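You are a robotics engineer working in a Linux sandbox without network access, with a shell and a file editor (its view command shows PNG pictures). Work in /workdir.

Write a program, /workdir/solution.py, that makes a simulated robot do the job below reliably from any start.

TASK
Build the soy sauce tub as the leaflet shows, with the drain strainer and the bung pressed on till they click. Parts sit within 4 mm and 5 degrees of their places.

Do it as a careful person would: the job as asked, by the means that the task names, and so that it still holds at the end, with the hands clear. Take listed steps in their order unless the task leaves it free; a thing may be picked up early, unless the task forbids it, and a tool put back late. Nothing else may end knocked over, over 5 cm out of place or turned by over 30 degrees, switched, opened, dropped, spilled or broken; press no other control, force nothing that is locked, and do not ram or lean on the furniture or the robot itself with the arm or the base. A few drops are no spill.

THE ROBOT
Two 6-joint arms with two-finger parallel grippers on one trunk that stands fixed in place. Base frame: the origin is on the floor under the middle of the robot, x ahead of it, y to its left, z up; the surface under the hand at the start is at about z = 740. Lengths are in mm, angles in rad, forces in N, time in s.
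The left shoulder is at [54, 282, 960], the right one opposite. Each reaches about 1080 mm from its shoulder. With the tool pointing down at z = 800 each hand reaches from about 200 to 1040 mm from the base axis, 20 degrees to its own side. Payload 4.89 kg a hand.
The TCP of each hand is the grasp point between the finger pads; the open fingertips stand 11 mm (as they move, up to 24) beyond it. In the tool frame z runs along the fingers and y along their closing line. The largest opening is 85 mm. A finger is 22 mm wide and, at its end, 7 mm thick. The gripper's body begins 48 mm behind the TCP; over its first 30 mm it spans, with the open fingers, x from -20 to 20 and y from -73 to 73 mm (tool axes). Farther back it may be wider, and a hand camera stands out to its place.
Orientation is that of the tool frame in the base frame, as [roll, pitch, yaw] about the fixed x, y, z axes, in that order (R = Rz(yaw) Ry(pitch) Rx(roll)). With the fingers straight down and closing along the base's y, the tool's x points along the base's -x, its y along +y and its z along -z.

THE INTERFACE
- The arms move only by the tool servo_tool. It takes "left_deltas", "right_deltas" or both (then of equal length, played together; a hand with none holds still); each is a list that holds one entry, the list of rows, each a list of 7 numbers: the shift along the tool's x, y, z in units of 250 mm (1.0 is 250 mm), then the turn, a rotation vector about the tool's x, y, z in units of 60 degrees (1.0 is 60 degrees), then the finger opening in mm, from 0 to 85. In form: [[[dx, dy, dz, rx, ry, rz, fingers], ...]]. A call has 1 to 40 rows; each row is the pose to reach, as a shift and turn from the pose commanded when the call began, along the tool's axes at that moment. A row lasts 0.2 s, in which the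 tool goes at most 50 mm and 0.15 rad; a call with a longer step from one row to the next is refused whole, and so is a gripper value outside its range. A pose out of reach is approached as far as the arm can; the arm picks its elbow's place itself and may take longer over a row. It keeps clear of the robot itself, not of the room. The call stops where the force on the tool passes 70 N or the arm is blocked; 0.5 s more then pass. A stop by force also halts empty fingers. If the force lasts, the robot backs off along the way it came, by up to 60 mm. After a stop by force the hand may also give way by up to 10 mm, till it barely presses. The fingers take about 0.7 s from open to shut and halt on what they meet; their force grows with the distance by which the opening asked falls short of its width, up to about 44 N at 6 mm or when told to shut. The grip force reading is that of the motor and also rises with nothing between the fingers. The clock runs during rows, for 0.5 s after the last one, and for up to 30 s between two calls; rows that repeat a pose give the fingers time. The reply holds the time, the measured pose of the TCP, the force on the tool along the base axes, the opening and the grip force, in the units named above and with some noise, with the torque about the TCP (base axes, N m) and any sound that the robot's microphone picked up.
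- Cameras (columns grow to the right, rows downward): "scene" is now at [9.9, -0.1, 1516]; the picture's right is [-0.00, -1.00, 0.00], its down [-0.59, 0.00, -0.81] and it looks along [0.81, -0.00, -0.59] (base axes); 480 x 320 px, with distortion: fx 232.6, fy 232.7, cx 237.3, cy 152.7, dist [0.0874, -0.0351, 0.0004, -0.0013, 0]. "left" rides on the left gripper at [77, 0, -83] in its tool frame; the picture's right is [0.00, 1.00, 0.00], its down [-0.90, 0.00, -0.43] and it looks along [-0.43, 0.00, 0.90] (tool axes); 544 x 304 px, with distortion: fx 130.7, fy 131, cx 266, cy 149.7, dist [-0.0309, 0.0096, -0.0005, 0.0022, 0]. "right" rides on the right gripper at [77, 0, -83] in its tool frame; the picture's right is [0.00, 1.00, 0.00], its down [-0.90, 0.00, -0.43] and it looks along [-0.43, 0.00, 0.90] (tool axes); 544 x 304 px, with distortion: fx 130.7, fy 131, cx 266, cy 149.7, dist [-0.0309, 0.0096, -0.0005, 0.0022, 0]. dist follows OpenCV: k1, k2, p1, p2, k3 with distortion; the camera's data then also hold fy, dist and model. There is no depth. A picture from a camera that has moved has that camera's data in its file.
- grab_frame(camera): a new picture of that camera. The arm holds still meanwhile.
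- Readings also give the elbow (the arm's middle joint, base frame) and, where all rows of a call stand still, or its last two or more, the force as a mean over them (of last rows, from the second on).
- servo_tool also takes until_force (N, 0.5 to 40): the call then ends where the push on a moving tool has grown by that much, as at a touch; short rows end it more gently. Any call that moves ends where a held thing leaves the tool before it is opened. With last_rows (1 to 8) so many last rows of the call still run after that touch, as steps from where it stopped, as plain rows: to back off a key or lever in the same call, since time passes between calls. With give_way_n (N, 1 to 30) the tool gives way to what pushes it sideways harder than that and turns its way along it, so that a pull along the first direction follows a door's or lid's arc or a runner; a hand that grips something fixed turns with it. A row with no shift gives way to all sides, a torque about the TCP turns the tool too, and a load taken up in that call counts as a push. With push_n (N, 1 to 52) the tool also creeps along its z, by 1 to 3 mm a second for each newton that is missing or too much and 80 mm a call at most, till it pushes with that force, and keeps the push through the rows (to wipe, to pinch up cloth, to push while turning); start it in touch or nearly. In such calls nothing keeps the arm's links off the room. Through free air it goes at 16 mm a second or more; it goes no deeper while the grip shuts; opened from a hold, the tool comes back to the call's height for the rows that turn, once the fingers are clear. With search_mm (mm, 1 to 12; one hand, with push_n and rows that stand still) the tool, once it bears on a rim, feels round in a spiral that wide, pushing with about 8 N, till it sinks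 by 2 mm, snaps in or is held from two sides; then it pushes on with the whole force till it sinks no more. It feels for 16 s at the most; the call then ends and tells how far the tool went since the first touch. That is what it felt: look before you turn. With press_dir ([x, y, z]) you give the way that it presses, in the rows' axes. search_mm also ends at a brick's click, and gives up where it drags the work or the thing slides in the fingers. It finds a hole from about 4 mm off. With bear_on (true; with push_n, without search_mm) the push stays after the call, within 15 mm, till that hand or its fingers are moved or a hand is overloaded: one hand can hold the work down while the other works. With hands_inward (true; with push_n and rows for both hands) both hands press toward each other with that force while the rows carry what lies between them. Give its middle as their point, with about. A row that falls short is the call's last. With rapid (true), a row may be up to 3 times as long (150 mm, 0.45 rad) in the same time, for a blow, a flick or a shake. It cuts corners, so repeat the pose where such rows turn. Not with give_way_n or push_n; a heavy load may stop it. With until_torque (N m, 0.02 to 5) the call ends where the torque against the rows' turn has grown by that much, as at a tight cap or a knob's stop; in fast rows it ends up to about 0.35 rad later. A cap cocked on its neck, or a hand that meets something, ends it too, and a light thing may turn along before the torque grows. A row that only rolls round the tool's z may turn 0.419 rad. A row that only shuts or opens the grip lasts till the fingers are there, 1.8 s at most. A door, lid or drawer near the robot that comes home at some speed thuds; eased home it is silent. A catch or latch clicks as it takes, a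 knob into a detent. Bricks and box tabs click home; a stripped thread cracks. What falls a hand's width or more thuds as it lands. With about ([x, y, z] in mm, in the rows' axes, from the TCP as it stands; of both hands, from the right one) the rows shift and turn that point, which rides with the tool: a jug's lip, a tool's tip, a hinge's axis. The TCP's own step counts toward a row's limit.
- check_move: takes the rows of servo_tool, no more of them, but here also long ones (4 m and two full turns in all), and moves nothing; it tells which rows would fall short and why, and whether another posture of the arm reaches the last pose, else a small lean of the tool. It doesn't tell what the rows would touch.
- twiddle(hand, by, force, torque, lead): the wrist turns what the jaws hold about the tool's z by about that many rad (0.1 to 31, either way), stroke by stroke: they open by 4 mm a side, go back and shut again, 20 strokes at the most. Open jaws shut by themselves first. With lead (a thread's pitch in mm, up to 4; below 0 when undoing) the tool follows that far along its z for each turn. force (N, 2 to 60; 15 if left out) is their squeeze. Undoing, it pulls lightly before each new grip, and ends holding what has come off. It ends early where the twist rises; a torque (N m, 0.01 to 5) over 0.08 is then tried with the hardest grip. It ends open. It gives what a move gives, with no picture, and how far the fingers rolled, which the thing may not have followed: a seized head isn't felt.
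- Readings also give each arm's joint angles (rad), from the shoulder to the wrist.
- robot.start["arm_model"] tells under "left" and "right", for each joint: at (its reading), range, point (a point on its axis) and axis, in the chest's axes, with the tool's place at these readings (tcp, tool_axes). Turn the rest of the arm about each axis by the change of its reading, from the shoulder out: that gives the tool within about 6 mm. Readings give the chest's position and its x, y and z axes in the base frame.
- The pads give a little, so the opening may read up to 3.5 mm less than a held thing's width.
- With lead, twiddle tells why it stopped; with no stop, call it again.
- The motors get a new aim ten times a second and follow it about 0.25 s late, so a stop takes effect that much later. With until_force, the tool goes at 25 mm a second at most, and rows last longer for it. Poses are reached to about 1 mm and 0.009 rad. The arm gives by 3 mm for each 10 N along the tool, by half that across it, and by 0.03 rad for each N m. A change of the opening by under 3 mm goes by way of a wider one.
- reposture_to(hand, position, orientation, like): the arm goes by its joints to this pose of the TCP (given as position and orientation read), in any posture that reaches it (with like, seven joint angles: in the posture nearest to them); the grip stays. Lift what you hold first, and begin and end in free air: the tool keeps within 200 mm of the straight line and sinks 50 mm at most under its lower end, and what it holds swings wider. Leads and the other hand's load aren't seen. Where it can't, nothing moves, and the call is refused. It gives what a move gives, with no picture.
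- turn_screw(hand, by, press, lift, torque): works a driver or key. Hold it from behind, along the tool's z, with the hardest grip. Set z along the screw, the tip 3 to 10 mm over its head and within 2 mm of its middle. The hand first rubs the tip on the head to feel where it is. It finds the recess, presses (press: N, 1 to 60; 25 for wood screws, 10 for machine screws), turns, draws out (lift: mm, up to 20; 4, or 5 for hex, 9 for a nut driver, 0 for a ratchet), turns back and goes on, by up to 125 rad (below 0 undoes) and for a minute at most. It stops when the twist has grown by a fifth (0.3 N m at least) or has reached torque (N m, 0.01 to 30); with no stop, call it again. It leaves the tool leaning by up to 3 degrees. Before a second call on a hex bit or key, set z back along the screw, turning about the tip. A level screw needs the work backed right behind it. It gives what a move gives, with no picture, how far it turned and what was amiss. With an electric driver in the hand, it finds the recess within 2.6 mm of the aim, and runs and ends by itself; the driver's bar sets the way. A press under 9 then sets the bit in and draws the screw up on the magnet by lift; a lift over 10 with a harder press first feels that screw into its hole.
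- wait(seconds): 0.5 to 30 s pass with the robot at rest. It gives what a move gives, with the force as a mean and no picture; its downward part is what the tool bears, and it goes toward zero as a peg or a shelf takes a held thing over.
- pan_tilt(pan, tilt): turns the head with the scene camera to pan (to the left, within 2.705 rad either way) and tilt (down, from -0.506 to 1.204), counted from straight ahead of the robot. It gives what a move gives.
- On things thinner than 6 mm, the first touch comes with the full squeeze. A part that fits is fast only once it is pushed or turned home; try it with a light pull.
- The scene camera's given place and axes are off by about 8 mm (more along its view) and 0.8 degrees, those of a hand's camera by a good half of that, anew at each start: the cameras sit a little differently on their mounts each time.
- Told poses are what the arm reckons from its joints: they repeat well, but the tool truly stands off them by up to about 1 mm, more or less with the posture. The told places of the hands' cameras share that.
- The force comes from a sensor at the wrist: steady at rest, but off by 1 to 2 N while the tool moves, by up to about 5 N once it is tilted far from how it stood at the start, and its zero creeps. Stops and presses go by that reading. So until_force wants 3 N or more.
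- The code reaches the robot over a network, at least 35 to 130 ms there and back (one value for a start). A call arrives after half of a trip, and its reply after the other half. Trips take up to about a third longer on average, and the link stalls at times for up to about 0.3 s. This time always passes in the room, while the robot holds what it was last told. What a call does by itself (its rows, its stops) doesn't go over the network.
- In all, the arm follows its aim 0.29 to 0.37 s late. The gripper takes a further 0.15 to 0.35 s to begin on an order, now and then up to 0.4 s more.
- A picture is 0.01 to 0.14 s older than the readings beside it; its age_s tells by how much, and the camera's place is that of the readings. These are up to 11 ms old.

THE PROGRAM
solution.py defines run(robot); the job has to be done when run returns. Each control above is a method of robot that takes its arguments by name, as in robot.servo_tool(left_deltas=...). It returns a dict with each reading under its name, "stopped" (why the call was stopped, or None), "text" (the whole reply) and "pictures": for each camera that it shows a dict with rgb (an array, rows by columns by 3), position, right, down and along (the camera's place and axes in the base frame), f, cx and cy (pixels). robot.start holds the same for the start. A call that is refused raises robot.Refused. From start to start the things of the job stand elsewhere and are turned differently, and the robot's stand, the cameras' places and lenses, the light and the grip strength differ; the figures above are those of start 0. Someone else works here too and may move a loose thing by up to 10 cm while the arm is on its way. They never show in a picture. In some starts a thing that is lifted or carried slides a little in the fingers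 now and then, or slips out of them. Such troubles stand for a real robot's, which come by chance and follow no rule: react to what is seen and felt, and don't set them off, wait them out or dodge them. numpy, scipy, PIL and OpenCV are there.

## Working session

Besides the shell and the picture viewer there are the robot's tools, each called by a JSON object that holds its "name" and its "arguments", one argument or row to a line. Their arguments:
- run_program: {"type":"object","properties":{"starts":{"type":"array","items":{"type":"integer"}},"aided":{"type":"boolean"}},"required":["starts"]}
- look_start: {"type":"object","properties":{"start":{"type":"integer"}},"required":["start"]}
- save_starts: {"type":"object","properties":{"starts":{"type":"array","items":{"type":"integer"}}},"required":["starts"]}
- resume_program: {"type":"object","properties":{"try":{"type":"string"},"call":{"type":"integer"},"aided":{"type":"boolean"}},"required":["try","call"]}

Start 0 reads:
time_s: 0.0
left_position: [596.3, 260.4, 1078.2]
left_orientation: [-3.141, 0.0, -3.141]
left_force: [0.0, 0.0, 0.0]
left_wrist_torque: [0.0, 0.0, 0.0]
left_finger_gap: 85.1
left_gripper_force: 0.1
left_joint angles: [0.047, 0.133, 0.0, 1.597, 1.728, 1.571, 0.047]
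left_elbow: [115.0, 409.9, 1380.9]
right_position: [671.8, -257.0, 1067.4]
right_orientation: [-3.141, 0.0, 3.141]
right_force: [0.0, 0.0, 0.0]
right_wrist_torque: [0.0, 0.0, 0.0]
right_finger_gap: 85.1
right_gripper_force: 0.1
right_joint angles: [0.047, 0.312, 0.0, 1.4, 1.712, 1.571, 0.047]
right_elbow: [190.0, -406.9, 1363.8]
chest position: [-0.1, 0.2, 960.0]
chest axes: [[1.0, 0.0, 0.0], [0.0, 1.0, 0.0], [0.0, 0.0, 1.0]]
head pan, tilt: [0.0, 0.63]
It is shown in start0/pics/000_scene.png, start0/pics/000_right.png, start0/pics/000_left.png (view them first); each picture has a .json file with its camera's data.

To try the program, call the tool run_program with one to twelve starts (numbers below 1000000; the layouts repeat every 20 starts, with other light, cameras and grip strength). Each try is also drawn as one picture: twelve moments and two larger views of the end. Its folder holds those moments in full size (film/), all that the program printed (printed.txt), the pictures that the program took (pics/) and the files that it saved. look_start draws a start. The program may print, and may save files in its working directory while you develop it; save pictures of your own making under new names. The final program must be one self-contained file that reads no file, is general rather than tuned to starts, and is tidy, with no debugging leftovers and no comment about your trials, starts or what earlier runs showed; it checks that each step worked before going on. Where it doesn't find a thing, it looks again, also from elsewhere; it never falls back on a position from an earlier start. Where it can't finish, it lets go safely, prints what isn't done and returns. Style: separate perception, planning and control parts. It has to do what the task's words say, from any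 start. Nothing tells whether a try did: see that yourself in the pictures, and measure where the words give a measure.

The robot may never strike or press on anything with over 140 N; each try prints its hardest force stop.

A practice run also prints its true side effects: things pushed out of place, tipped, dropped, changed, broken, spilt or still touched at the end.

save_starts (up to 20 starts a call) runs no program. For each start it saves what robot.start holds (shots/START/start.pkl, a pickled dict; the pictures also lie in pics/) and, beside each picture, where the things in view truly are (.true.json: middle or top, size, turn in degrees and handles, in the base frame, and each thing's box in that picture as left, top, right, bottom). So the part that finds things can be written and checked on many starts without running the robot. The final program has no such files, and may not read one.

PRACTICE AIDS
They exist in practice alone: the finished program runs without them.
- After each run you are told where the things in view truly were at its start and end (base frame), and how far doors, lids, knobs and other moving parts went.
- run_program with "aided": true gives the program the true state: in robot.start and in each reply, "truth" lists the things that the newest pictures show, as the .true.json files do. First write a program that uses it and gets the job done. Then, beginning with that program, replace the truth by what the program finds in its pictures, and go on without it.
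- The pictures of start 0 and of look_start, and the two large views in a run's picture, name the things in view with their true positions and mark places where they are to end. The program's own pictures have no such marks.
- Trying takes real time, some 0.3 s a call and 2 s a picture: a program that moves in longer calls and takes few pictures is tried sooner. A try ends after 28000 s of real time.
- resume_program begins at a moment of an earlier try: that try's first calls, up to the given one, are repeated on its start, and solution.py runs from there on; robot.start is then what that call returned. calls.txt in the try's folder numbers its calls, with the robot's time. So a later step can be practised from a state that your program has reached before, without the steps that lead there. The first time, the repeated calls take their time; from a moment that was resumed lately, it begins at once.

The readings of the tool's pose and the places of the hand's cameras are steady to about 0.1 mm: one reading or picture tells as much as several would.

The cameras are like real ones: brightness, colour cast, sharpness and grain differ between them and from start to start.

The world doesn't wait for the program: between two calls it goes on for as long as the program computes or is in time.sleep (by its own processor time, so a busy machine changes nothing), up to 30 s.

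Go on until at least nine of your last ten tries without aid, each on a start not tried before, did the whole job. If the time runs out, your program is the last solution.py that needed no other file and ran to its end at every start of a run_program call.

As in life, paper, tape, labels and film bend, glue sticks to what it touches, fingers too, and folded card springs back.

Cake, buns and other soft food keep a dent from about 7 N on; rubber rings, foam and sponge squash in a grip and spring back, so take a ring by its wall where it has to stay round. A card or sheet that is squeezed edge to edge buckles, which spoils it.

```bash
cd /workdir; ls -laR . | head -50; nproc; free -g; python3 -c "import numpy, scipy, cv2, PIL; print(numpy.__version__, scipy.__version__, cv2.__version__, PIL.__version__)"; python3 --version; pip list 2>/dev/null
```

```text
.:
total 16
drwxr-xr-x  4 agent agent 4096 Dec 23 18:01 .
drwxr-xr-x 22 root  root  4096 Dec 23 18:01 ..
drwxr-xr-x  2 agent agent 4096 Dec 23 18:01 pics
drwxr-xr-x  3 agent agent 4096 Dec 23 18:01 start0

./pics:
total 8
drwxr-xr-x 2 agent agent 4096 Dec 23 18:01 .
drwxr-xr-x 4 agent agent 4096 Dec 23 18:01 ..

./start0:
total 12
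drwxr-xr-x 3 agent agent 4096 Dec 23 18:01 .
drwxr-xr-x 4 agent agent 4096 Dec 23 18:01 ..
drwxr-xr-x 2 agent agent 4096 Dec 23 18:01 pics

./start0/pics:
total 688
drwxr-xr-x 2 agent agent   4096 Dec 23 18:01 .
drwxr-xr-x 3 agent agent   4096 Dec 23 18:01 ..
-rw-r--r-- 1 agent agent    274 Jan  1  1970 000_left.json
-rw-r--r-- 1 agent agent 247805 Jan  1  1970 000_left.png
-rw-r--r-- 1 agent agent    270 Jan  1  1970 000_right.json
-rw-r--r-- 1 agent agent 220062 Jan  1  1970 000_right.png
-rw-r--r-- 1 agent agent    270 Jan  1  1970 000_scene.json
-rw-r--r-- 1 agent agent 211831 Jan  1  1970 000_scene.png
2
               total        used        free      shared  buff/cache   available
Mem:               3           0           3           0           0           3
Swap:              0           0           0
2.3.5 1.16.1 4.12.0 12.3.0
Python 3.13.15
```

View /workdir/start0/pics/000_scene.png

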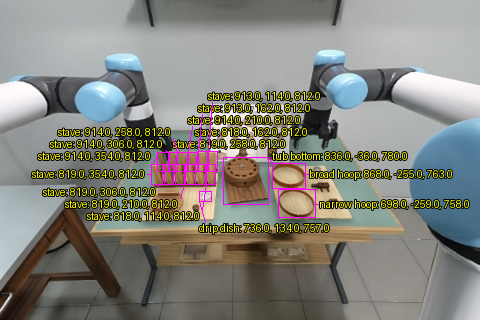

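View /workdir/start0/pics/000_right.png

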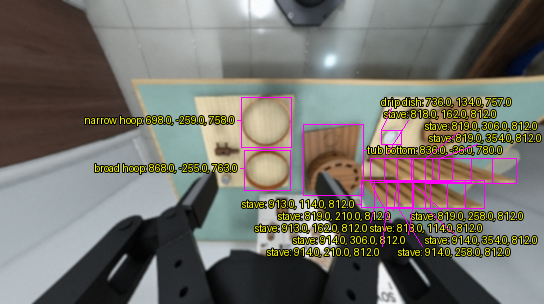

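View /workdir/start0/pics/000_left.png

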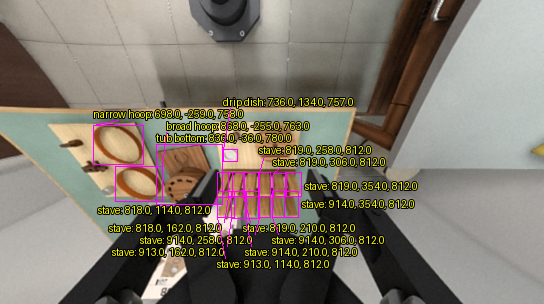

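{"name": "save_starts", "arguments": {
  "starts": [0,1,2,3,4,5,6,7,8,9,10,11,12,13,14,15,16,17,18,19]
}}

```text
shots/0: start.pkl, pics/000_scene.true.json, pics/000_right.true.json, pics/000_left.true.json
shots/1: start.pkl, pics/000_scene.true.json, pics/000_right.true.json, pics/000_left.true.json
shots/2: start.pkl, pics/000_scene.true.json, pics/000_right.true.json, pics/000_left.true.json
shots/3: start.pkl, pics/000_scene.true.json, pics/000_right.true.json, pics/000_left.true.json
shots/4: start.pkl, pics/000_scene.true.json, pics/000_right.true.json, pics/000_left.true.json
shots/5: start.pkl, pics/000_scene.true.json, pics/000_right.true.json, pics/000_left.true.json
shots/6: start.pkl, pics/000_scene.true.json, pics/000_right.true.json, pics/000_left.true.json
shots/7: start.pkl, pics/000_scene.true.json, pics/000_right.true.json, pics/000_left.true.json
shots/8: start.pkl, pics/000_scene.true.json, pics/000_right.true.json, pics/000_left.true.json
shots/9: start.pkl, pics/000_scene.true.json, pics/000_right.true.json, pics/000_left.true.json
shots/10: start.pkl, pics/000_scene.true.json, pics/000_right.true.json, pics/000_left.true.json
shots/11: start.pkl, pics/000_scene.true.json, pics/000_right.true.json, pics/000_left.true.json
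shots/12: start.pkl, pics/000_scene.true.json, pics/000_right.true.json, pics/000_left.true.json
shots/13: start.pkl, pics/000_scene.true.json, pics/000_right.true.json, pics/000_left.true.json
shots/14: start.pkl, pics/000_scene.true.json, pics/000_right.true.json, pics/000_left.true.json
shots/15: start.pkl, pics/000_scene.true.json, pics/000_right.true.json, pics/000_left.true.json
shots/16: start.pkl, pics/000_scene.true.json, pics/000_right.true.json, pics/000_left.true.json
shots/17: start.pkl, pics/000_scene.true.json, pics/000_right.true.json, pics/000_left.true.json
shots/18: start.pkl, pics/000_scene.true.json, pics/000_right.true.json, pics/000_left.true.json
shots/19: start.pkl, pics/000_scene.true.json, pics/000_right.true.json, pics/000_left.true.json
```

```bash
cd /workdir; cat start0/pics/*.json; ls -R shots | head -40
```

```text
{"position": [519.8, 260.6, 1161.5], "right": [-0.0015, 1.0, -0.0009], "down": [0.9031, 0.0018, 0.4294], "along": [0.4294, -0.0002, -0.9031], "f": 130.7, "cx": 266.0, "cy": 149.7, "fy": 131.0, "dist": [-0.0309, 0.0096, -0.0005, 0.0022, 0], "model": "radial", "age_s": 0.022}{"position": [595.3, -256.7, 1150.4], "right": [-0.0011, 1.0, -0.0005], "down": [0.903, 0.0012, 0.4297], "along": [0.4297, -0.0, -0.903], "f": 130.7, "cx": 266.0, "cy": 149.7, "fy": 131.0, "dist": [-0.0309, 0.0096, -0.0005, 0.0022, 0], "model": "radial", "age_s": 0.029}{"position": [9.9, -0.1, 1516.0], "right": [-0.0008, -1.0, 0.0], "down": [-0.5894, 0.0005, -0.8078], "along": [0.8078, -0.0007, -0.5894], "f": 232.6, "cx": 237.3, "cy": 152.7, "fy": 232.7, "dist": [0.0874, -0.0351, 0.0004, -0.0013, 0], "model": "radial", "age_s": 0.045}shots:
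0
1
10
11
12
13
14
15
16
17
18
19
2
3
4
5
6
7
8
9

shots/0:
pics
start.pkl

shots/0/pics:
000_left.json
000_left.png
000_left.true.json
000_right.json
000_right.png
000_right.true.json
000_scene.json
000_scene.png
000_scene.true.json

shots/1:
pics
start.pkl
```

```bash
cd /workdir; cat shots/0/pics/000_scene.true.json; echo; python3 -c "
import pickle
d=pickle.load(open('shots/0/start.pkl','rb'))
for k,v in d.items():
    if k=='pictures':
        for c,p in v.items(): print(c,{a:(b.shape if a=='rgb' else b) for a,b in p.items()})
    else: print(k,':',v)
"
```

```text
{"time_s": 0.0, "things": [{"name": "tub bottom", "centre": [836.0, -36.0, 780.0], "size": [176.0, 248.0, 81.0], "yaw": -81.0, "tilt": 0, "foot_top_z": [740.0, 821.0], "box": [223, 157, 268, 204]}, {"name": "stave", "centre": [819.0, 354.0, 812.0], "size": [37.0, 16.0, 124.0], "yaw": -90.0, "tilt": 0, "foot_top_z": [750.0, 874.0], "box": [151, 164, 164, 184]}, {"name": "stave", "centre": [819.0, 306.0, 812.0], "size": [37.0, 16.0, 124.0], "yaw": -90.0, "tilt": 0, "foot_top_z": [750.0, 874.0], "box": [162, 164, 175, 184]}, {"name": "stave", "centre": [819.0, 258.0, 812.0], "size": [37.0, 16.0, 124.0], "yaw": -90.0, "tilt": 0, "foot_top_z": [750.0, 874.0], "box": [173, 164, 185, 184]}, {"name": "stave", "centre": [819.0, 210.0, 812.0], "size": [37.0, 16.0, 124.0], "yaw": -90.0, "tilt": 0, "foot_top_z": [750.0, 874.0], "box": [184, 164, 195, 184]}, {"name": "stave", "centre": [818.0, 162.0, 812.0], "size": [37.0, 16.0, 124.0], "yaw": -90.0, "tilt": 0, "foot_top_z": [750.0, 874.0], "box": [195, 164, 205, 184]}, {"name": "stave", "centre": [818.0, 114.0, 812.0], "size": [37.0, 16.0, 124.0], "yaw": -90.0, "tilt": 0, "foot_top_z": [750.0, 874.0], "box": [206, 164, 215, 184]}, {"name": "stave", "centre": [914.0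, 354.0, 812.0], "size": [37.0, 16.0, 124.0], "yaw": -90.0, "tilt": 0, "foot_top_z": [750.0, 874.0], "box": [157, 152, 168, 171]}, {"name": "stave", "centre": [914.0, 306.0, 812.0], "size": [37.0, 16.0, 124.0], "yaw": -90.0, "tilt": 0, "foot_top_z": [750.0, 874.0], "box": [169, 152, 177, 171]}, {"name": "stave", "centre": [914.0, 258.0, 812.0], "size": [37.0, 16.0, 124.0], "yaw": -90.0, "tilt": 0, "foot_top_z": [750.0, 874.0], "box": [177, 152, 187, 171]}, {"name": "stave", "centre": [914.0, 210.0, 812.0], "size": [37.0, 16.0, 124.0], "yaw": -90.0, "tilt": 0, "foot_top_z": [750.0, 874.0], "box": [188, 152, 197, 171]}, {"name": "stave", "centre": [913.0, 162.0, 812.0], "size": [37.0, 16.0, 124.0], "yaw": -90.0, "tilt": 0, "foot_top_z": [750.0, 874.0], "box": [198, 151, 207, 171]}, {"name": "stave", "centre": [913.0, 114.0, 812.0], "size": [37.0, 16.0, 124.0], "yaw": -90.0, "tilt": 0, "foot_top_z": [750.0, 874.0], "box": [208, 151, 217, 171]}, {"name": "broad hoop", "centre": [868.0, -255.0, 763.0], "size": [156.0, 156.0, 26.0], "yaw": -89.0, "tilt": 0, "foot_top_z": [750.0, 776.0], "box": [272, 163, 305, 188]}, {"name": "narrow hoop", "centre": [698.0, -259.0, 758.0], "size": [147.0, 147.0, 16.0], "yaw": -89.0, "tilt": 0, "foot_top_z": [750.0, 766.0], "box": [278, 189, 315, 217]}, {"name": "drip dish", "centre": [736.0, 134.0, 757.0], "size": [48.0, 48.0, 14.0], "yaw": -90.0, "tilt": 0, "foot_top_z": [750.0, 764.0], "box": [199, 191, 211, 201]}]}
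stopped : None
text : time_s: 0.0
left_position: [596.3, 260.4, 1078.2]
left_orientation: [-3.141, 0.0, -3.141]
left_force: [0.0, 0.0, 0.0]
left_wrist_torque: [0.0, 0.0, 0.0]
left_finger_gap: 85.1
left_gripper_force: 0.1
left_joint angles: [0.047, 0.133, 0.0, 1.597, 1.728, 1.571, 0.047]
left_elbow: [115.0, 409.9, 1380.9]
right_position: [671.8, -257.0, 1067.4]
right_orientation: [-3.141, 0.0, 3.141]
right_force: [0.0, 0.0, 0.0]
right_wrist_torque: [0.0, 0.0, 0.0]
right_finger_gap: 85.1
right_gripper_force: 0.1
right_joint angles: [0.047, 0.312, 0.0, 1.4, 1.712, 1.571, 0.047]
right_elbow: [190.0, -406.9, 1363.8]
chest position: [-0.1, 0.2, 960.0]
chest axes: [[1.0, 0.0, 0.0], [0.0, 1.0, 0.0], [0.0, 0.0, 1.0]]
head pan, tilt: [0.0, 0.63]
time_s : 0.0
left_position : [596.3, 260.4, 1078.2]
left_orientation : [-3.141, 0.0, -3.141]
left_force : [0.0, 0.0, 0.0]
left_wrist_torque : [0.0, 0.0, 0.0]
left_finger_gap : 85.1
left_gripper_force : 0.1
left_joint angles : [0.047, 0.133, 0.0, 1.597, 1.728, 1.571, 0.047]
left_elbow : [115.0, 409.9, 1380.9]
right_position : [671.8, -257.0, 1067.4]
right_orientation : [-3.141, 0.0, 3.141]
right_force : [0.0, 0.0, 0.0]
right_wrist_torque : [0.0, 0.0, 0.0]
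right_finger_gap : 85.1
right_gripper_force : 0.1
right_joint angles : [0.047, 0.312, 0.0, 1.4, 1.712, 1.571, 0.047]
right_elbow : [190.0, -406.9, 1363.8]
chest position : [-0.1, 0.2, 960.0]
chest axes : [[1.0, 0.0, 0.0], [0.0, 1.0, 0.0], [0.0, 0.0, 1.0]]
head pan, tilt : [0.0, 0.63]
scene {'position': array([ 9.900e+00, -1.000e-01,  1.516e+03]), 'right': array([-8.e-04, -1.e+00,  0.e+00]), 'down': array([-5.894e-01,  5.000e-04, -8.078e-01]), 'along': array([ 8.078e-01, -7.000e-04, -5.894e-01]), 'f': 232.6, 'cx': 237.3, 'cy': 152.7, 'fy': 232.7, 'dist': array([ 0.0874, -0.0351,  0.0004, -0.0013,  0.    ]), 'model': 'radial', 'age_s': 0.045, 'rgb': (320, 480, 3)}
right {'position': array([ 595.3, -256.7, 1150.4]), 'right': array([-1.1e-03,  1.0e+00, -5.0e-04]), 'down': array([0.903 , 0.0012, 0.4297]), 'along': array([ 0.4297, -0.    , -0.903 ]), 'f': 130.7, 'cx': 266.0, 'cy': 149.7, 'fy': 131.0, 'dist': array([-0.0309,  0.0096, -0.0005,  0.0022,  0.    ]), 'model': 'radial', 'age_s': 0.029, 'rgb': (304, 544, 3)}
left {'position': array([ 519.8,  260.6, 1161.5]), 'right': array([-1.5e-03,  1.0e+00, -9.0e-04]), 'down': array([0.9031, 0.0018, 0.4294]), 'along': array([ 4.294e-01, -2.000e-04, -9.031e-01]), 'f': 130.7, 'cx': 266.0, 'cy': 149.7, 'fy': 131.0, 'dist': array([-0.0309,  0.0096, -0.0005,  0.0022,  0.    ]), 'model': 'radial', 'age_s': 0.022, 'rgb': (304, 544, 3)}
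arm_model : {'left': {'at': [0.04712, 0.13177, 0.0, 1.5961, 1.7284, 1.57027, 0.04712], 'range': [[-2.96706, 2.96706], [-1.65806, 1.95477], [0.0, 0.0], [0.03491, 2.86234], [-1.15192, 4.76475], [-2.96706, 2.96706], [-3.05433, 3.05433]], 'point': [[60.0, 420.0, 0.0], [53.5, 282.2, 0.0], [53.5, 282.2, 0.0], [115.5, 410.4, 421.3], [502.2, 392.2, 359.9], [496.3, 265.3, 359.9], [596.2, 260.6, 260.0]], 'axis': [[0.0, 0.0, -1.0], [0.047, 0.9989, 0.0], [0.0, 0.0, 0.0], [0.047, 0.9989, 0.0], [-0.047, -0.9989, 0.0], [0.9989, -0.047, 0.0004], [-0.0004, 0.0005, 1.0]], 'slides': [False, False, False, False, False, False, False], 'tcp': [596.2, 260.5, 117.9], 'tool_axes': [[-1.0, 0.0, -0.0004], [0.0, 1.0, -0.0005], [0.0004, -0.0005, -1.0]]}, 'right': {'at': [0.04695, 0.31294, 0.0, 1.39906, 1.71234, 1.57097, 0.04747], 'range': [[-2.96706, 2.96706], [-1.65806, 1.95477], [0.0, 0.0], [0.03491, 2.86234], [-1.15192, 4.76475], [-2.96706, 2.96706], [-3.05433, 3.05433]], 'point': [[60.0, -420.0, 0.0], [53.5, -282.2, 0.0], [53.5, -282.2, 0.0], [190.3, -406.9, 404.4], [578.0, -388.7, 349.2], [572.1, -261.8, 349.2], [672.0, -257.1, 249.3]], 'axis': [[0.0, 0.0, 1.0], [-0.0469, 0.9989, 0.0], [0.0, 0.0, 0.0], [-0.0469, 0.9989, 0.0], [0.0469, -0.9989, 0.0], [-0.9989, -0.0469, -0.0004], [0.0005, -0.0002, -1.0]], 'slides': [False, False, False, False, False, False, False], 'tcp': [672.1, -257.2, 107.2], 'tool_axes': [[-1.0, 0.0005, -0.0005], [0.0005, 1.0, -0.0002], [0.0005, -0.0002, -1.0]]}}
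```

```bash
cd /workdir; mkdir -p v; python3 -c "
from PIL import Image
for c in ['scene','left','right']:
    im=Image.open(f'shots/0/pics/000_{c}.png'); im.resize((im.width*3,im.height*3),Image.LANCZOS).save(f'v/{c}.png')
"
```

```text
(no output)
```

View /workdir/v/scene.png

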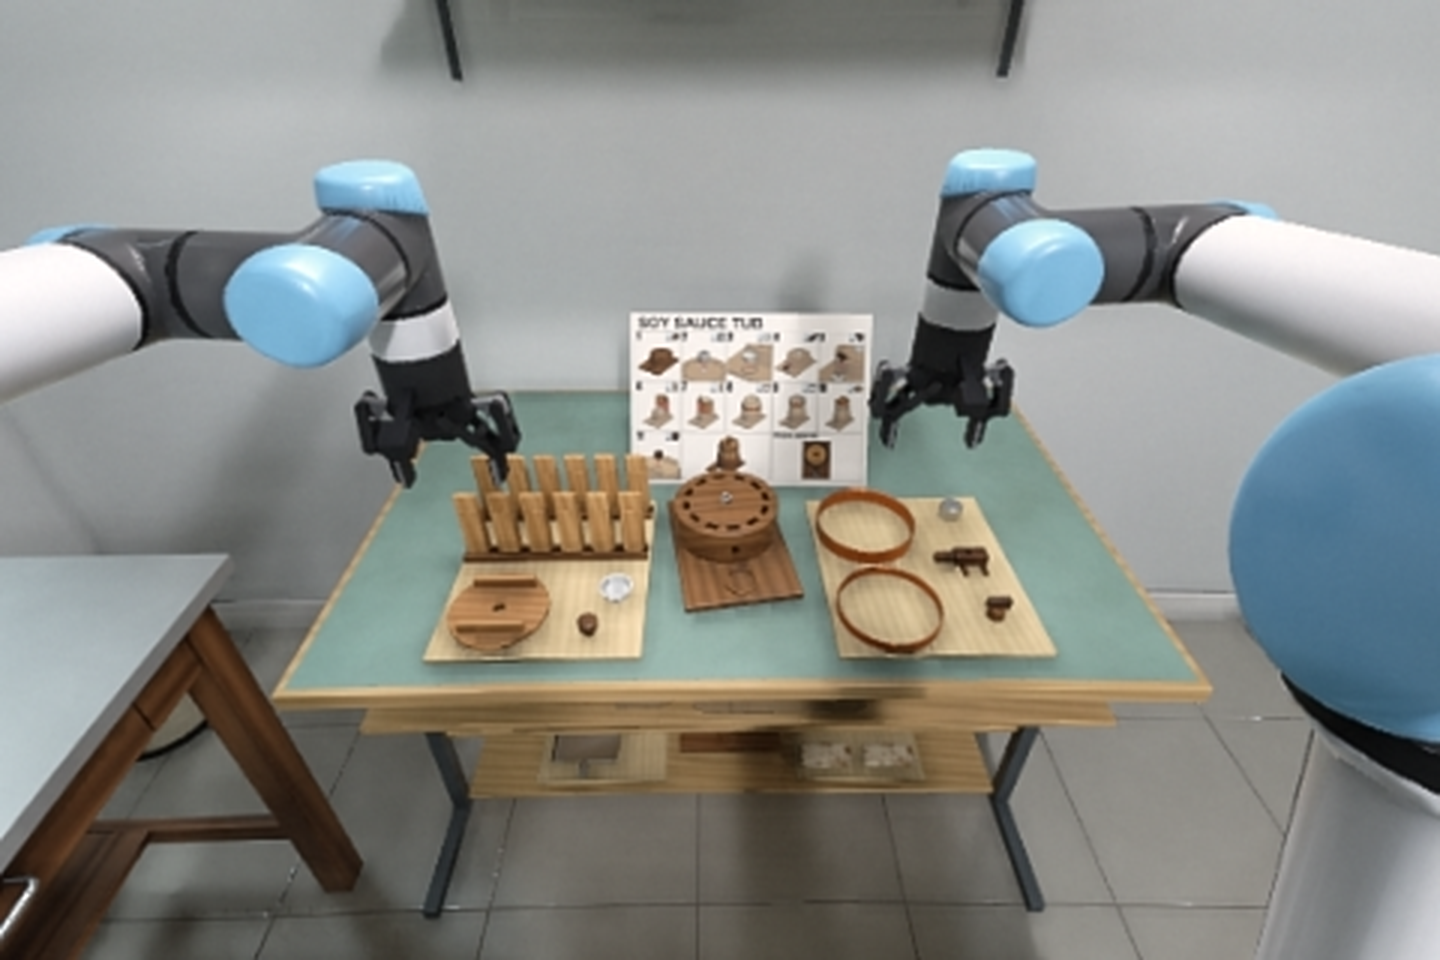

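```bash
cd /workdir; python3 -c "
from PIL import Image, ImageDraw
for part in range(2):
  W=Image.new('RGB',(3*600,4*400))
  for i in range(10):
    s=part*10+i
    im=Image.open(f'shots/{s}/pics/000_scene.png').crop((90,70,390,270)).resize((600,400),Image.LANCZOS)
    ImageDraw.Draw(im).text((5,5),str(s),fill=(255,0,0))
    W.paste(im,((i%3)*600,(i//3)*400))
  W.save(f'v/all{part}.png')
"
python3 -c "
import json,pickle
for s in range(20):
    T={}
    for c in ['scene','left','right']:
        for t in json.load(open(f'/workdir/shots/{s}/pics/000_{c}.true.json'))['things']:
            T[(t['name'],tuple(t['centre']))]=t
    d=pickle.load(open(f'/workdir/shots/{s}/start.pkl','rb'))
    print(s,d['left_position'],d['right_position'],d['chest position'],d['head pan, tilt'], d['pictures']['scene']['position'], d['pictures']['scene']['f'],d['pictures']['left']['f'],d['pictures']['right']['f'])
    st=[t for t in T.values() if t['name']=='stave']
    print('   staves',len(st),st[0]['centre'],st[-1]['centre'],st[0]['yaw'],st[0]['size'])
    for t in T.values():
        if t['name']!='stave': print('   ',t['name'],t['centre'],t['size'],t['yaw'],t['foot_top_z'])
"
```

```text
0 [596.3, 260.4, 1078.2] [671.8, -257.0, 1067.4] [-0.1, 0.2, 960.0] [0.0, 0.63] [ 9.900e+00 -1.000e-01  1.516e+03] 232.6 130.7 130.7
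   staves 12 [819.0, 354.0, 812.0] [913.0, 114.0, 812.0] -90.0 [37.0, 16.0, 124.0]
    tub bottom [836.0, -36.0, 780.0] [176.0, 248.0, 81.0] -81.0 [740.0, 821.0]
    broad hoop [868.0, -255.0, 763.0] [156.0, 156.0, 26.0] -89.0 [750.0, 776.0]
    narrow hoop [698.0, -259.0, 758.0] [147.0, 147.0, 16.0] -89.0 [750.0, 766.0]
    drip dish [736.0, 134.0, 757.0] [48.0, 48.0, 14.0] -90.0 [750.0, 764.0]
1 [671.1, 352.0, 1063.2] [540.8, -146.9, 1028.9] [0.1, 0.1, 959.9] [-0.19, 0.588] [   9.8  -18.5 1520.2] 216.9 130.7 130.7
   staves 12 [820.0, 355.0, 812.0] [915.0, 115.0, 812.0] -90.0 [37.0, 16.0, 124.0]
    tub bottom [809.0, -21.0, 780.0] [176.0, 248.0, 81.0] -92.0 [740.0, 821.0]
    broad hoop [871.0, -263.0, 763.0] [156.0, 156.0, 26.0] -90.0 [750.0, 776.0]
    narrow hoop [701.0, -263.0, 758.0] [147.0, 147.0, 16.0] -90.0 [750.0, 766.0]
    drip dish [738.0, 135.0, 757.0] [48.0, 48.0, 14.0] -90.0 [750.0, 764.0]
2 [628.2, 278.9, 1070.4] [522.6, -202.6, 1112.8] [-0.1, 0.0, 959.8] [-0.037, 0.67] [   8.2   -3.5 1512.2] 227.8 130.7 130.7
   staves 12 [820.0, 355.0, 812.0] [915.0, 115.0, 812.0] -90.0 [37.0, 16.0, 124.0]
    tub bottom [824.0, -30.0, 780.0] [176.0, 248.0, 81.0] -95.0 [740.0, 821.0]
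    broad hoop [871.0, -263.0, 763.0] [156.0, 156.0, 26.0] -90.0 [750.0, 776.0]
    narrow hoop [701.0, -263.0, 758.0] [147.0, 147.0, 16.0] -90.0 [750.0, 766.0]
    drip dish [738.0, 135.0, 757.0] [48.0, 48.0, 14.0] -90.0 [750.0, 764.0]
3 [691.2, 401.7, 1003.9] [539.8, -148.8, 1103.6] [-0.1, -0.1, 960.0] [-0.04, 0.754] [   4.3   -3.6 1504.5] 201.1 130.7 130.7
   staves 12 [820.0, 355.0, 812.0] [915.0, 115.0, 812.0] -90.0 [37.0, 16.0, 124.0]
    tub bottom [805.0, -55.0, 780.0] [176.0, 248.0, 81.0] -99.0 [740.0, 821.0]
    broad hoop [871.0, -263.0, 763.0] [156.0, 156.0, 26.0] -90.0 [750.0, 776.0]
    narrow hoop [701.0, -263.0, 758.0] [147.0, 147.0, 16.0] -90.0 [750.0, 766.0]
    drip dish [738.0, 135.0, 757.0] [48.0, 48.0, 14.0] -90.0 [750.0, 764.0]
4 [665.4, 314.7, 1028.8] [615.6, -288.3, 1028.2] [0.1, 0.0, 960.0] [0.127, 0.635] [   8.9   12.2 1515.6] 240.1 130.7 130.7
   staves 12 [820.0, 355.0, 812.0] [915.0, 115.0, 812.0] -90.0 [37.0, 16.0, 124.0]
    tub bottom [832.0, -32.0, 780.0] [176.0, 248.0, 81.0] -92.0 [740.0, 821.0]
    broad hoop [867.0, -256.0, 763.0] [156.0, 156.0, 26.0] -90.0 [750.0, 776.0]
    narrow hoop [697.0, -257.0, 758.0] [147.0, 147.0, 16.0] -90.0 [750.0, 766.0]
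    drip dish [738.0, 135.0, 757.0] [48.0, 48.0, 14.0] -90.0 [750.0, 764.0]
5 [518.4, 212.1, 1044.2] [598.6, -237.3, 1036.2] [0.0, 0.1, 960.0] [0.059, 0.682] [   7.5    5.6 1511. ] 247.7 130.7 130.7
   staves 12 [820.0, 355.0, 812.0] [915.0, 115.0, 812.0] -90.0 [37.0, 16.0, 124.0]
    tub bottom [813.0, -32.0, 780.0] [176.0, 248.0, 81.0] -90.0 [740.0, 821.0]
    broad hoop [871.0, -263.0, 763.0] [156.0, 156.0, 26.0] -90.0 [750.0, 776.0]
    narrow hoop [701.0, -263.0, 758.0] [147.0, 147.0, 16.0] -90.0 [750.0, 766.0]
    drip dish [738.0, 135.0, 757.0] [48.0, 48.0, 14.0] -90.0 [750.0, 764.0]
6 [641.8, 323.7, 1026.0] [576.7, -202.8, 1057.5] [-0.1, -0.1, 960.1] [-0.045, 0.754] [   4.3   -4.1 1504.5] 190.7 130.7 130.7
   staves 12 [820.0, 355.0, 812.0] [915.0, 115.0, 812.0] -90.0 [37.0, 16.0, 124.0]
    tub bottom [827.0, -51.0, 780.0] [176.0, 248.0, 81.0] -82.0 [740.0, 821.0]
    broad hoop [872.0, -262.0, 763.0] [156.0, 156.0, 26.0] -91.0 [750.0, 776.0]
    narrow hoop [702.0, -260.0, 758.0] [147.0, 147.0, 16.0] -91.0 [750.0, 766.0]
    drip dish [738.0, 135.0, 757.0] [48.0, 48.0, 14.0] -90.0 [750.0, 764.0]
7 [671.4, 304.9, 1025.7] [608.2, -222.8, 1008.0] [-0.1, 0.1, 960.1] [0.005, 0.745] [4.8000e+00 5.0000e-01 1.5052e+03] 206.1 130.7 130.7
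   staves 12 [820.0, 355.0, 812.0] [915.0, 115.0, 812.0] -90.0 [37.0, 16.0, 124.0]
    tub bottom [838.0, -63.0, 780.0] [176.0, 248.0, 81.0] -96.0 [740.0, 821.0]
    broad hoop [871.0, -263.0, 763.0] [156.0, 156.0, 26.0] -90.0 [750.0, 776.0]
    narrow hoop [701.0, -263.0, 758.0] [147.0, 147.0, 16.0] -90.0 [750.0, 766.0]
    drip dish [738.0, 135.0, 757.0] [48.0, 48.0, 14.0] -90.0 [750.0, 764.0]
8 [689.5, 402.1, 1074.6] [520.8, -207.1, 1090.9] [-0.3, -0.2, 959.9] [0.14, 0.607] [   9.8   13.4 1518.2] 205.8 130.7 130.7
   staves 12 [817.0, 350.0, 812.0] [919.0, 113.0, 812.0] -88.0 [37.0, 16.0, 124.0]
    tub bottom [825.0, -35.0, 780.0] [176.0, 248.0, 81.0] -94.0 [740.0, 821.0]
    broad hoop [871.0, -263.0, 763.0] [156.0, 156.0, 26.0] -90.0 [750.0, 776.0]
    narrow hoop [701.0, -263.0, 758.0] [147.0, 147.0, 16.0] -90.0 [750.0, 766.0]
    drip dish [741.0, 128.0, 757.0] [48.0, 48.0, 14.0] -88.0 [750.0, 764.0]
9 [671.3, 284.1, 1017.4] [531.6, -178.4, 1084.9] [-0.0, 0.0, 960.0] [-0.033, 0.656] [   8.7   -3.2 1513.5] 232.4 130.7 130.7
   staves 12 [820.0, 355.0, 812.0] [915.0, 115.0, 812.0] -90.0 [37.0, 16.0, 124.0]
    tub bottom [836.0, -68.0, 780.0] [176.0, 248.0, 81.0] -89.0 [740.0, 821.0]
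    broad hoop [871.0, -263.0, 763.0] [156.0, 156.0, 26.0] -90.0 [750.0, 776.0]
    narrow hoop [701.0, -263.0, 758.0] [147.0, 147.0, 16.0] -90.0 [750.0, 766.0]
    drip dish [738.0, 135.0, 757.0] [48.0, 48.0, 14.0] -90.0 [750.0, 764.0]
10 [541.9, 300.4, 1030.2] [623.5, -199.8, 1062.6] [-0.1, 0.1, 960.1] [0.058, 0.775] [   3.1    5.1 1502.5] 192.3 130.7 130.7
   staves 12 [820.0, 355.0, 812.0] [915.0, 115.0, 812.0] -90.0 [37.0, 16.0, 124.0]
    tub bottom [835.0, -62.0, 780.0] [176.0, 248.0, 81.0] -94.0 [740.0, 821.0]
    broad hoop [871.0, -263.0, 763.0] [156.0, 156.0, 26.0] -90.0 [750.0, 776.0]
    narrow hoop [701.0, -263.0, 758.0] [147.0, 147.0, 16.0] -90.0 [750.0, 766.0]
    drip dish [738.0, 135.0, 757.0] [48.0, 48.0, 14.0] -90.0 [750.0, 764.0]
11 [699.5, 373.8, 1017.8] [543.7, -134.2, 1056.6] [-0.0, 0.1, 960.1] [-0.049, 0.759] [   4.    -4.3 1504.1] 233.4 130.7 130.7
   staves 12 [820.0, 355.0, 812.0] [915.0, 115.0, 812.0] -90.0 [37.0, 16.0, 124.0]
    tub bottom [807.0, -30.0, 780.0] [176.0, 248.0, 81.0] -92.0 [740.0, 821.0]
    broad hoop [871.0, -263.0, 763.0] [156.0, 156.0, 26.0] -90.0 [750.0, 776.0]
    narrow hoop [701.0, -263.0, 758.0] [147.0, 147.0, 16.0] -90.0 [750.0, 766.0]
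    drip dish [738.0, 135.0, 757.0] [48.0, 48.0, 14.0] -90.0 [750.0, 764.0]
12 [527.8, 290.0, 1039.8] [516.5, -217.4, 1071.5] [0.0, 0.0, 959.8] [-0.009, 0.621] [ 1.0200e+01 -9.0000e-01  1.5168e+03] 217.2 130.7 130.7
   staves 12 [820.0, 355.0, 812.0] [915.0, 115.0, 812.0] -90.0 [37.0, 16.0, 124.0]
    tub bottom [790.0, -73.0, 780.0] [176.0, 248.0, 81.0] -90.0 [740.0, 821.0]
    broad hoop [871.0, -263.0, 763.0] [156.0, 156.0, 26.0] -90.0 [750.0, 776.0]
    narrow hoop [701.0, -263.0, 758.0] [147.0, 147.0, 16.0] -90.0 [750.0, 766.0]
    drip dish [738.0, 135.0, 757.0] [48.0, 48.0, 14.0] -90.0 [750.0, 764.0]
13 [643.3, 328.5, 1078.9] [642.2, -253.1, 1037.1] [-0.0, 0.2, 959.9] [0.112, 0.625] [  14.1   11.3 1513.1] 247.2 130.7 130.7
   staves 12 [820.0, 355.0, 812.0] [915.0, 115.0, 812.0] -90.0 [37.0, 16.0, 124.0]
    tub bottom [834.0, -74.0, 780.0] [176.0, 248.0, 81.0] -90.0 [740.0, 821.0]
    broad hoop [871.0, -263.0, 763.0] [156.0, 156.0, 26.0] -90.0 [750.0, 776.0]
    narrow hoop [701.0, -263.0, 758.0] [147.0, 147.0, 16.0] -90.0 [750.0, 766.0]
    drip dish [738.0, 135.0, 757.0] [48.0, 48.0, 14.0] -90.0 [750.0, 764.0]
14 [540.1, 248.8, 1082.9] [528.3, -187.4, 1031.8] [0.0, 0.2, 960.1] [0.056, 0.77] [   3.4    4.9 1503.1] 195.2 130.7 130.7
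   staves 12 [820.0, 355.0, 812.0] [915.0, 115.0, 812.0] -90.0 [37.0, 16.0, 124.0]
    tub bottom [837.0, -65.0, 780.0] [176.0, 248.0, 81.0] -93.0 [740.0, 821.0]
    broad hoop [871.0, -263.0, 763.0] [156.0, 156.0, 26.0] -90.0 [750.0, 776.0]
    narrow hoop [701.0, -263.0, 758.0] [147.0, 147.0, 16.0] -90.0 [750.0, 766.0]
    drip dish [738.0, 135.0, 757.0] [48.0, 48.0, 14.0] -90.0 [750.0, 764.0]
15 [665.1, 332.6, 1064.7] [617.9, -214.2, 1048.7] [0.1, -0.1, 960.1] [-0.056, 0.757] [   4.    -5.  1504.1] 224.2 130.7 130.7
   staves 12 [820.0, 355.0, 812.0] [915.0, 115.0, 812.0] -90.0 [37.0, 16.0, 124.0]
    tub bottom [836.0, -71.0, 780.0] [176.0, 248.0, 81.0] -92.0 [740.0, 821.0]
    broad hoop [871.0, -263.0, 763.0] [156.0, 156.0, 26.0] -90.0 [750.0, 776.0]
    narrow hoop [701.0, -263.0, 758.0] [147.0, 147.0, 16.0] -90.0 [750.0, 766.0]
    drip dish [738.0, 135.0, 757.0] [48.0, 48.0, 14.0] -90.0 [750.0, 764.0]
16 [638.7, 369.7, 1019.1] [541.1, -146.3, 1048.3] [-0.0, -0.2, 960.1] [-0.075, 0.782] [   2.7   -6.6 1502. ] 199.3 130.7 130.7
   staves 12 [820.0, 355.0, 812.0] [915.0, 115.0, 812.0] -90.0 [37.0, 16.0, 124.0]
    tub bottom [799.0, -43.0, 780.0] [176.0, 248.0, 81.0] -80.0 [740.0, 821.0]
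    broad hoop [871.0, -263.0, 763.0] [156.0, 156.0, 26.0] -90.0 [750.0, 776.0]
    narrow hoop [701.0, -263.0, 758.0] [147.0, 147.0, 16.0] -90.0 [750.0, 766.0]
    drip dish [738.0, 135.0, 757.0] [48.0, 48.0, 14.0] -90.0 [750.0, 764.0]
17 [653.9, 351.1, 1010.3] [688.7, -293.5, 1057.2] [-0.1, -0.2, 960.0] [-0.021, 0.745] [   4.8   -2.  1505.3] 203.6 130.7 130.7
   staves 12 [820.0, 355.0, 812.0] [915.0, 115.0, 812.0] -90.0 [37.0, 16.0, 124.0]
    tub bottom [809.0, -34.0, 780.0] [176.0, 248.0, 81.0] -87.0 [740.0, 821.0]
    broad hoop [871.0, -263.0, 763.0] [156.0, 156.0, 26.0] -90.0 [750.0, 776.0]
    narrow hoop [701.0, -263.0, 758.0] [147.0, 147.0, 16.0] -90.0 [750.0, 766.0]
    drip dish [738.0, 135.0, 757.0] [48.0, 48.0, 14.0] -90.0 [750.0, 764.0]
18 [606.7, 296.8, 1040.7] [510.1, -232.2, 1087.0] [-0.0, -0.2, 960.1] [-0.033, 0.737] [   5.2   -3.  1506.1] 198.5 130.7 130.7
   staves 12 [820.0, 355.0, 812.0] [915.0, 115.0, 812.0] -90.0 [37.0, 16.0, 124.0]
    tub bottom [805.0, -52.0, 780.0] [176.0, 248.0, 81.0] -96.0 [740.0, 821.0]
    broad hoop [871.0, -263.0, 763.0] [156.0, 156.0, 26.0] -90.0 [750.0, 776.0]
    narrow hoop [701.0, -263.0, 758.0] [147.0, 147.0, 16.0] -90.0 [750.0, 766.0]
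    drip dish [738.0, 135.0, 757.0] [48.0, 48.0, 14.0] -90.0 [750.0, 764.0]
19 [588.1, 321.0, 1047.1] [668.6, -308.7, 1072.4] [0.0, -0.2, 960.1] [-0.089, 0.77] [   3.1   -8.1 1503. ] 210.1 130.7 130.7
   staves 12 [820.0, 355.0, 812.0] [915.0, 115.0, 812.0] -90.0 [37.0, 16.0, 124.0]
    tub bottom [821.0, -58.0, 780.0] [176.0, 248.0, 81.0] -91.0 [740.0, 821.0]
    broad hoop [871.0, -263.0, 763.0] [156.0, 156.0, 26.0] -90.0 [750.0, 776.0]
    narrow hoop [701.0, -263.0, 758.0] [147.0, 147.0, 16.0] -90.0 [750.0, 766.0]
    drip dish [738.0, 135.0, 757.0] [48.0, 48.0, 14.0] -90.0 [750.0, 764.0]
```

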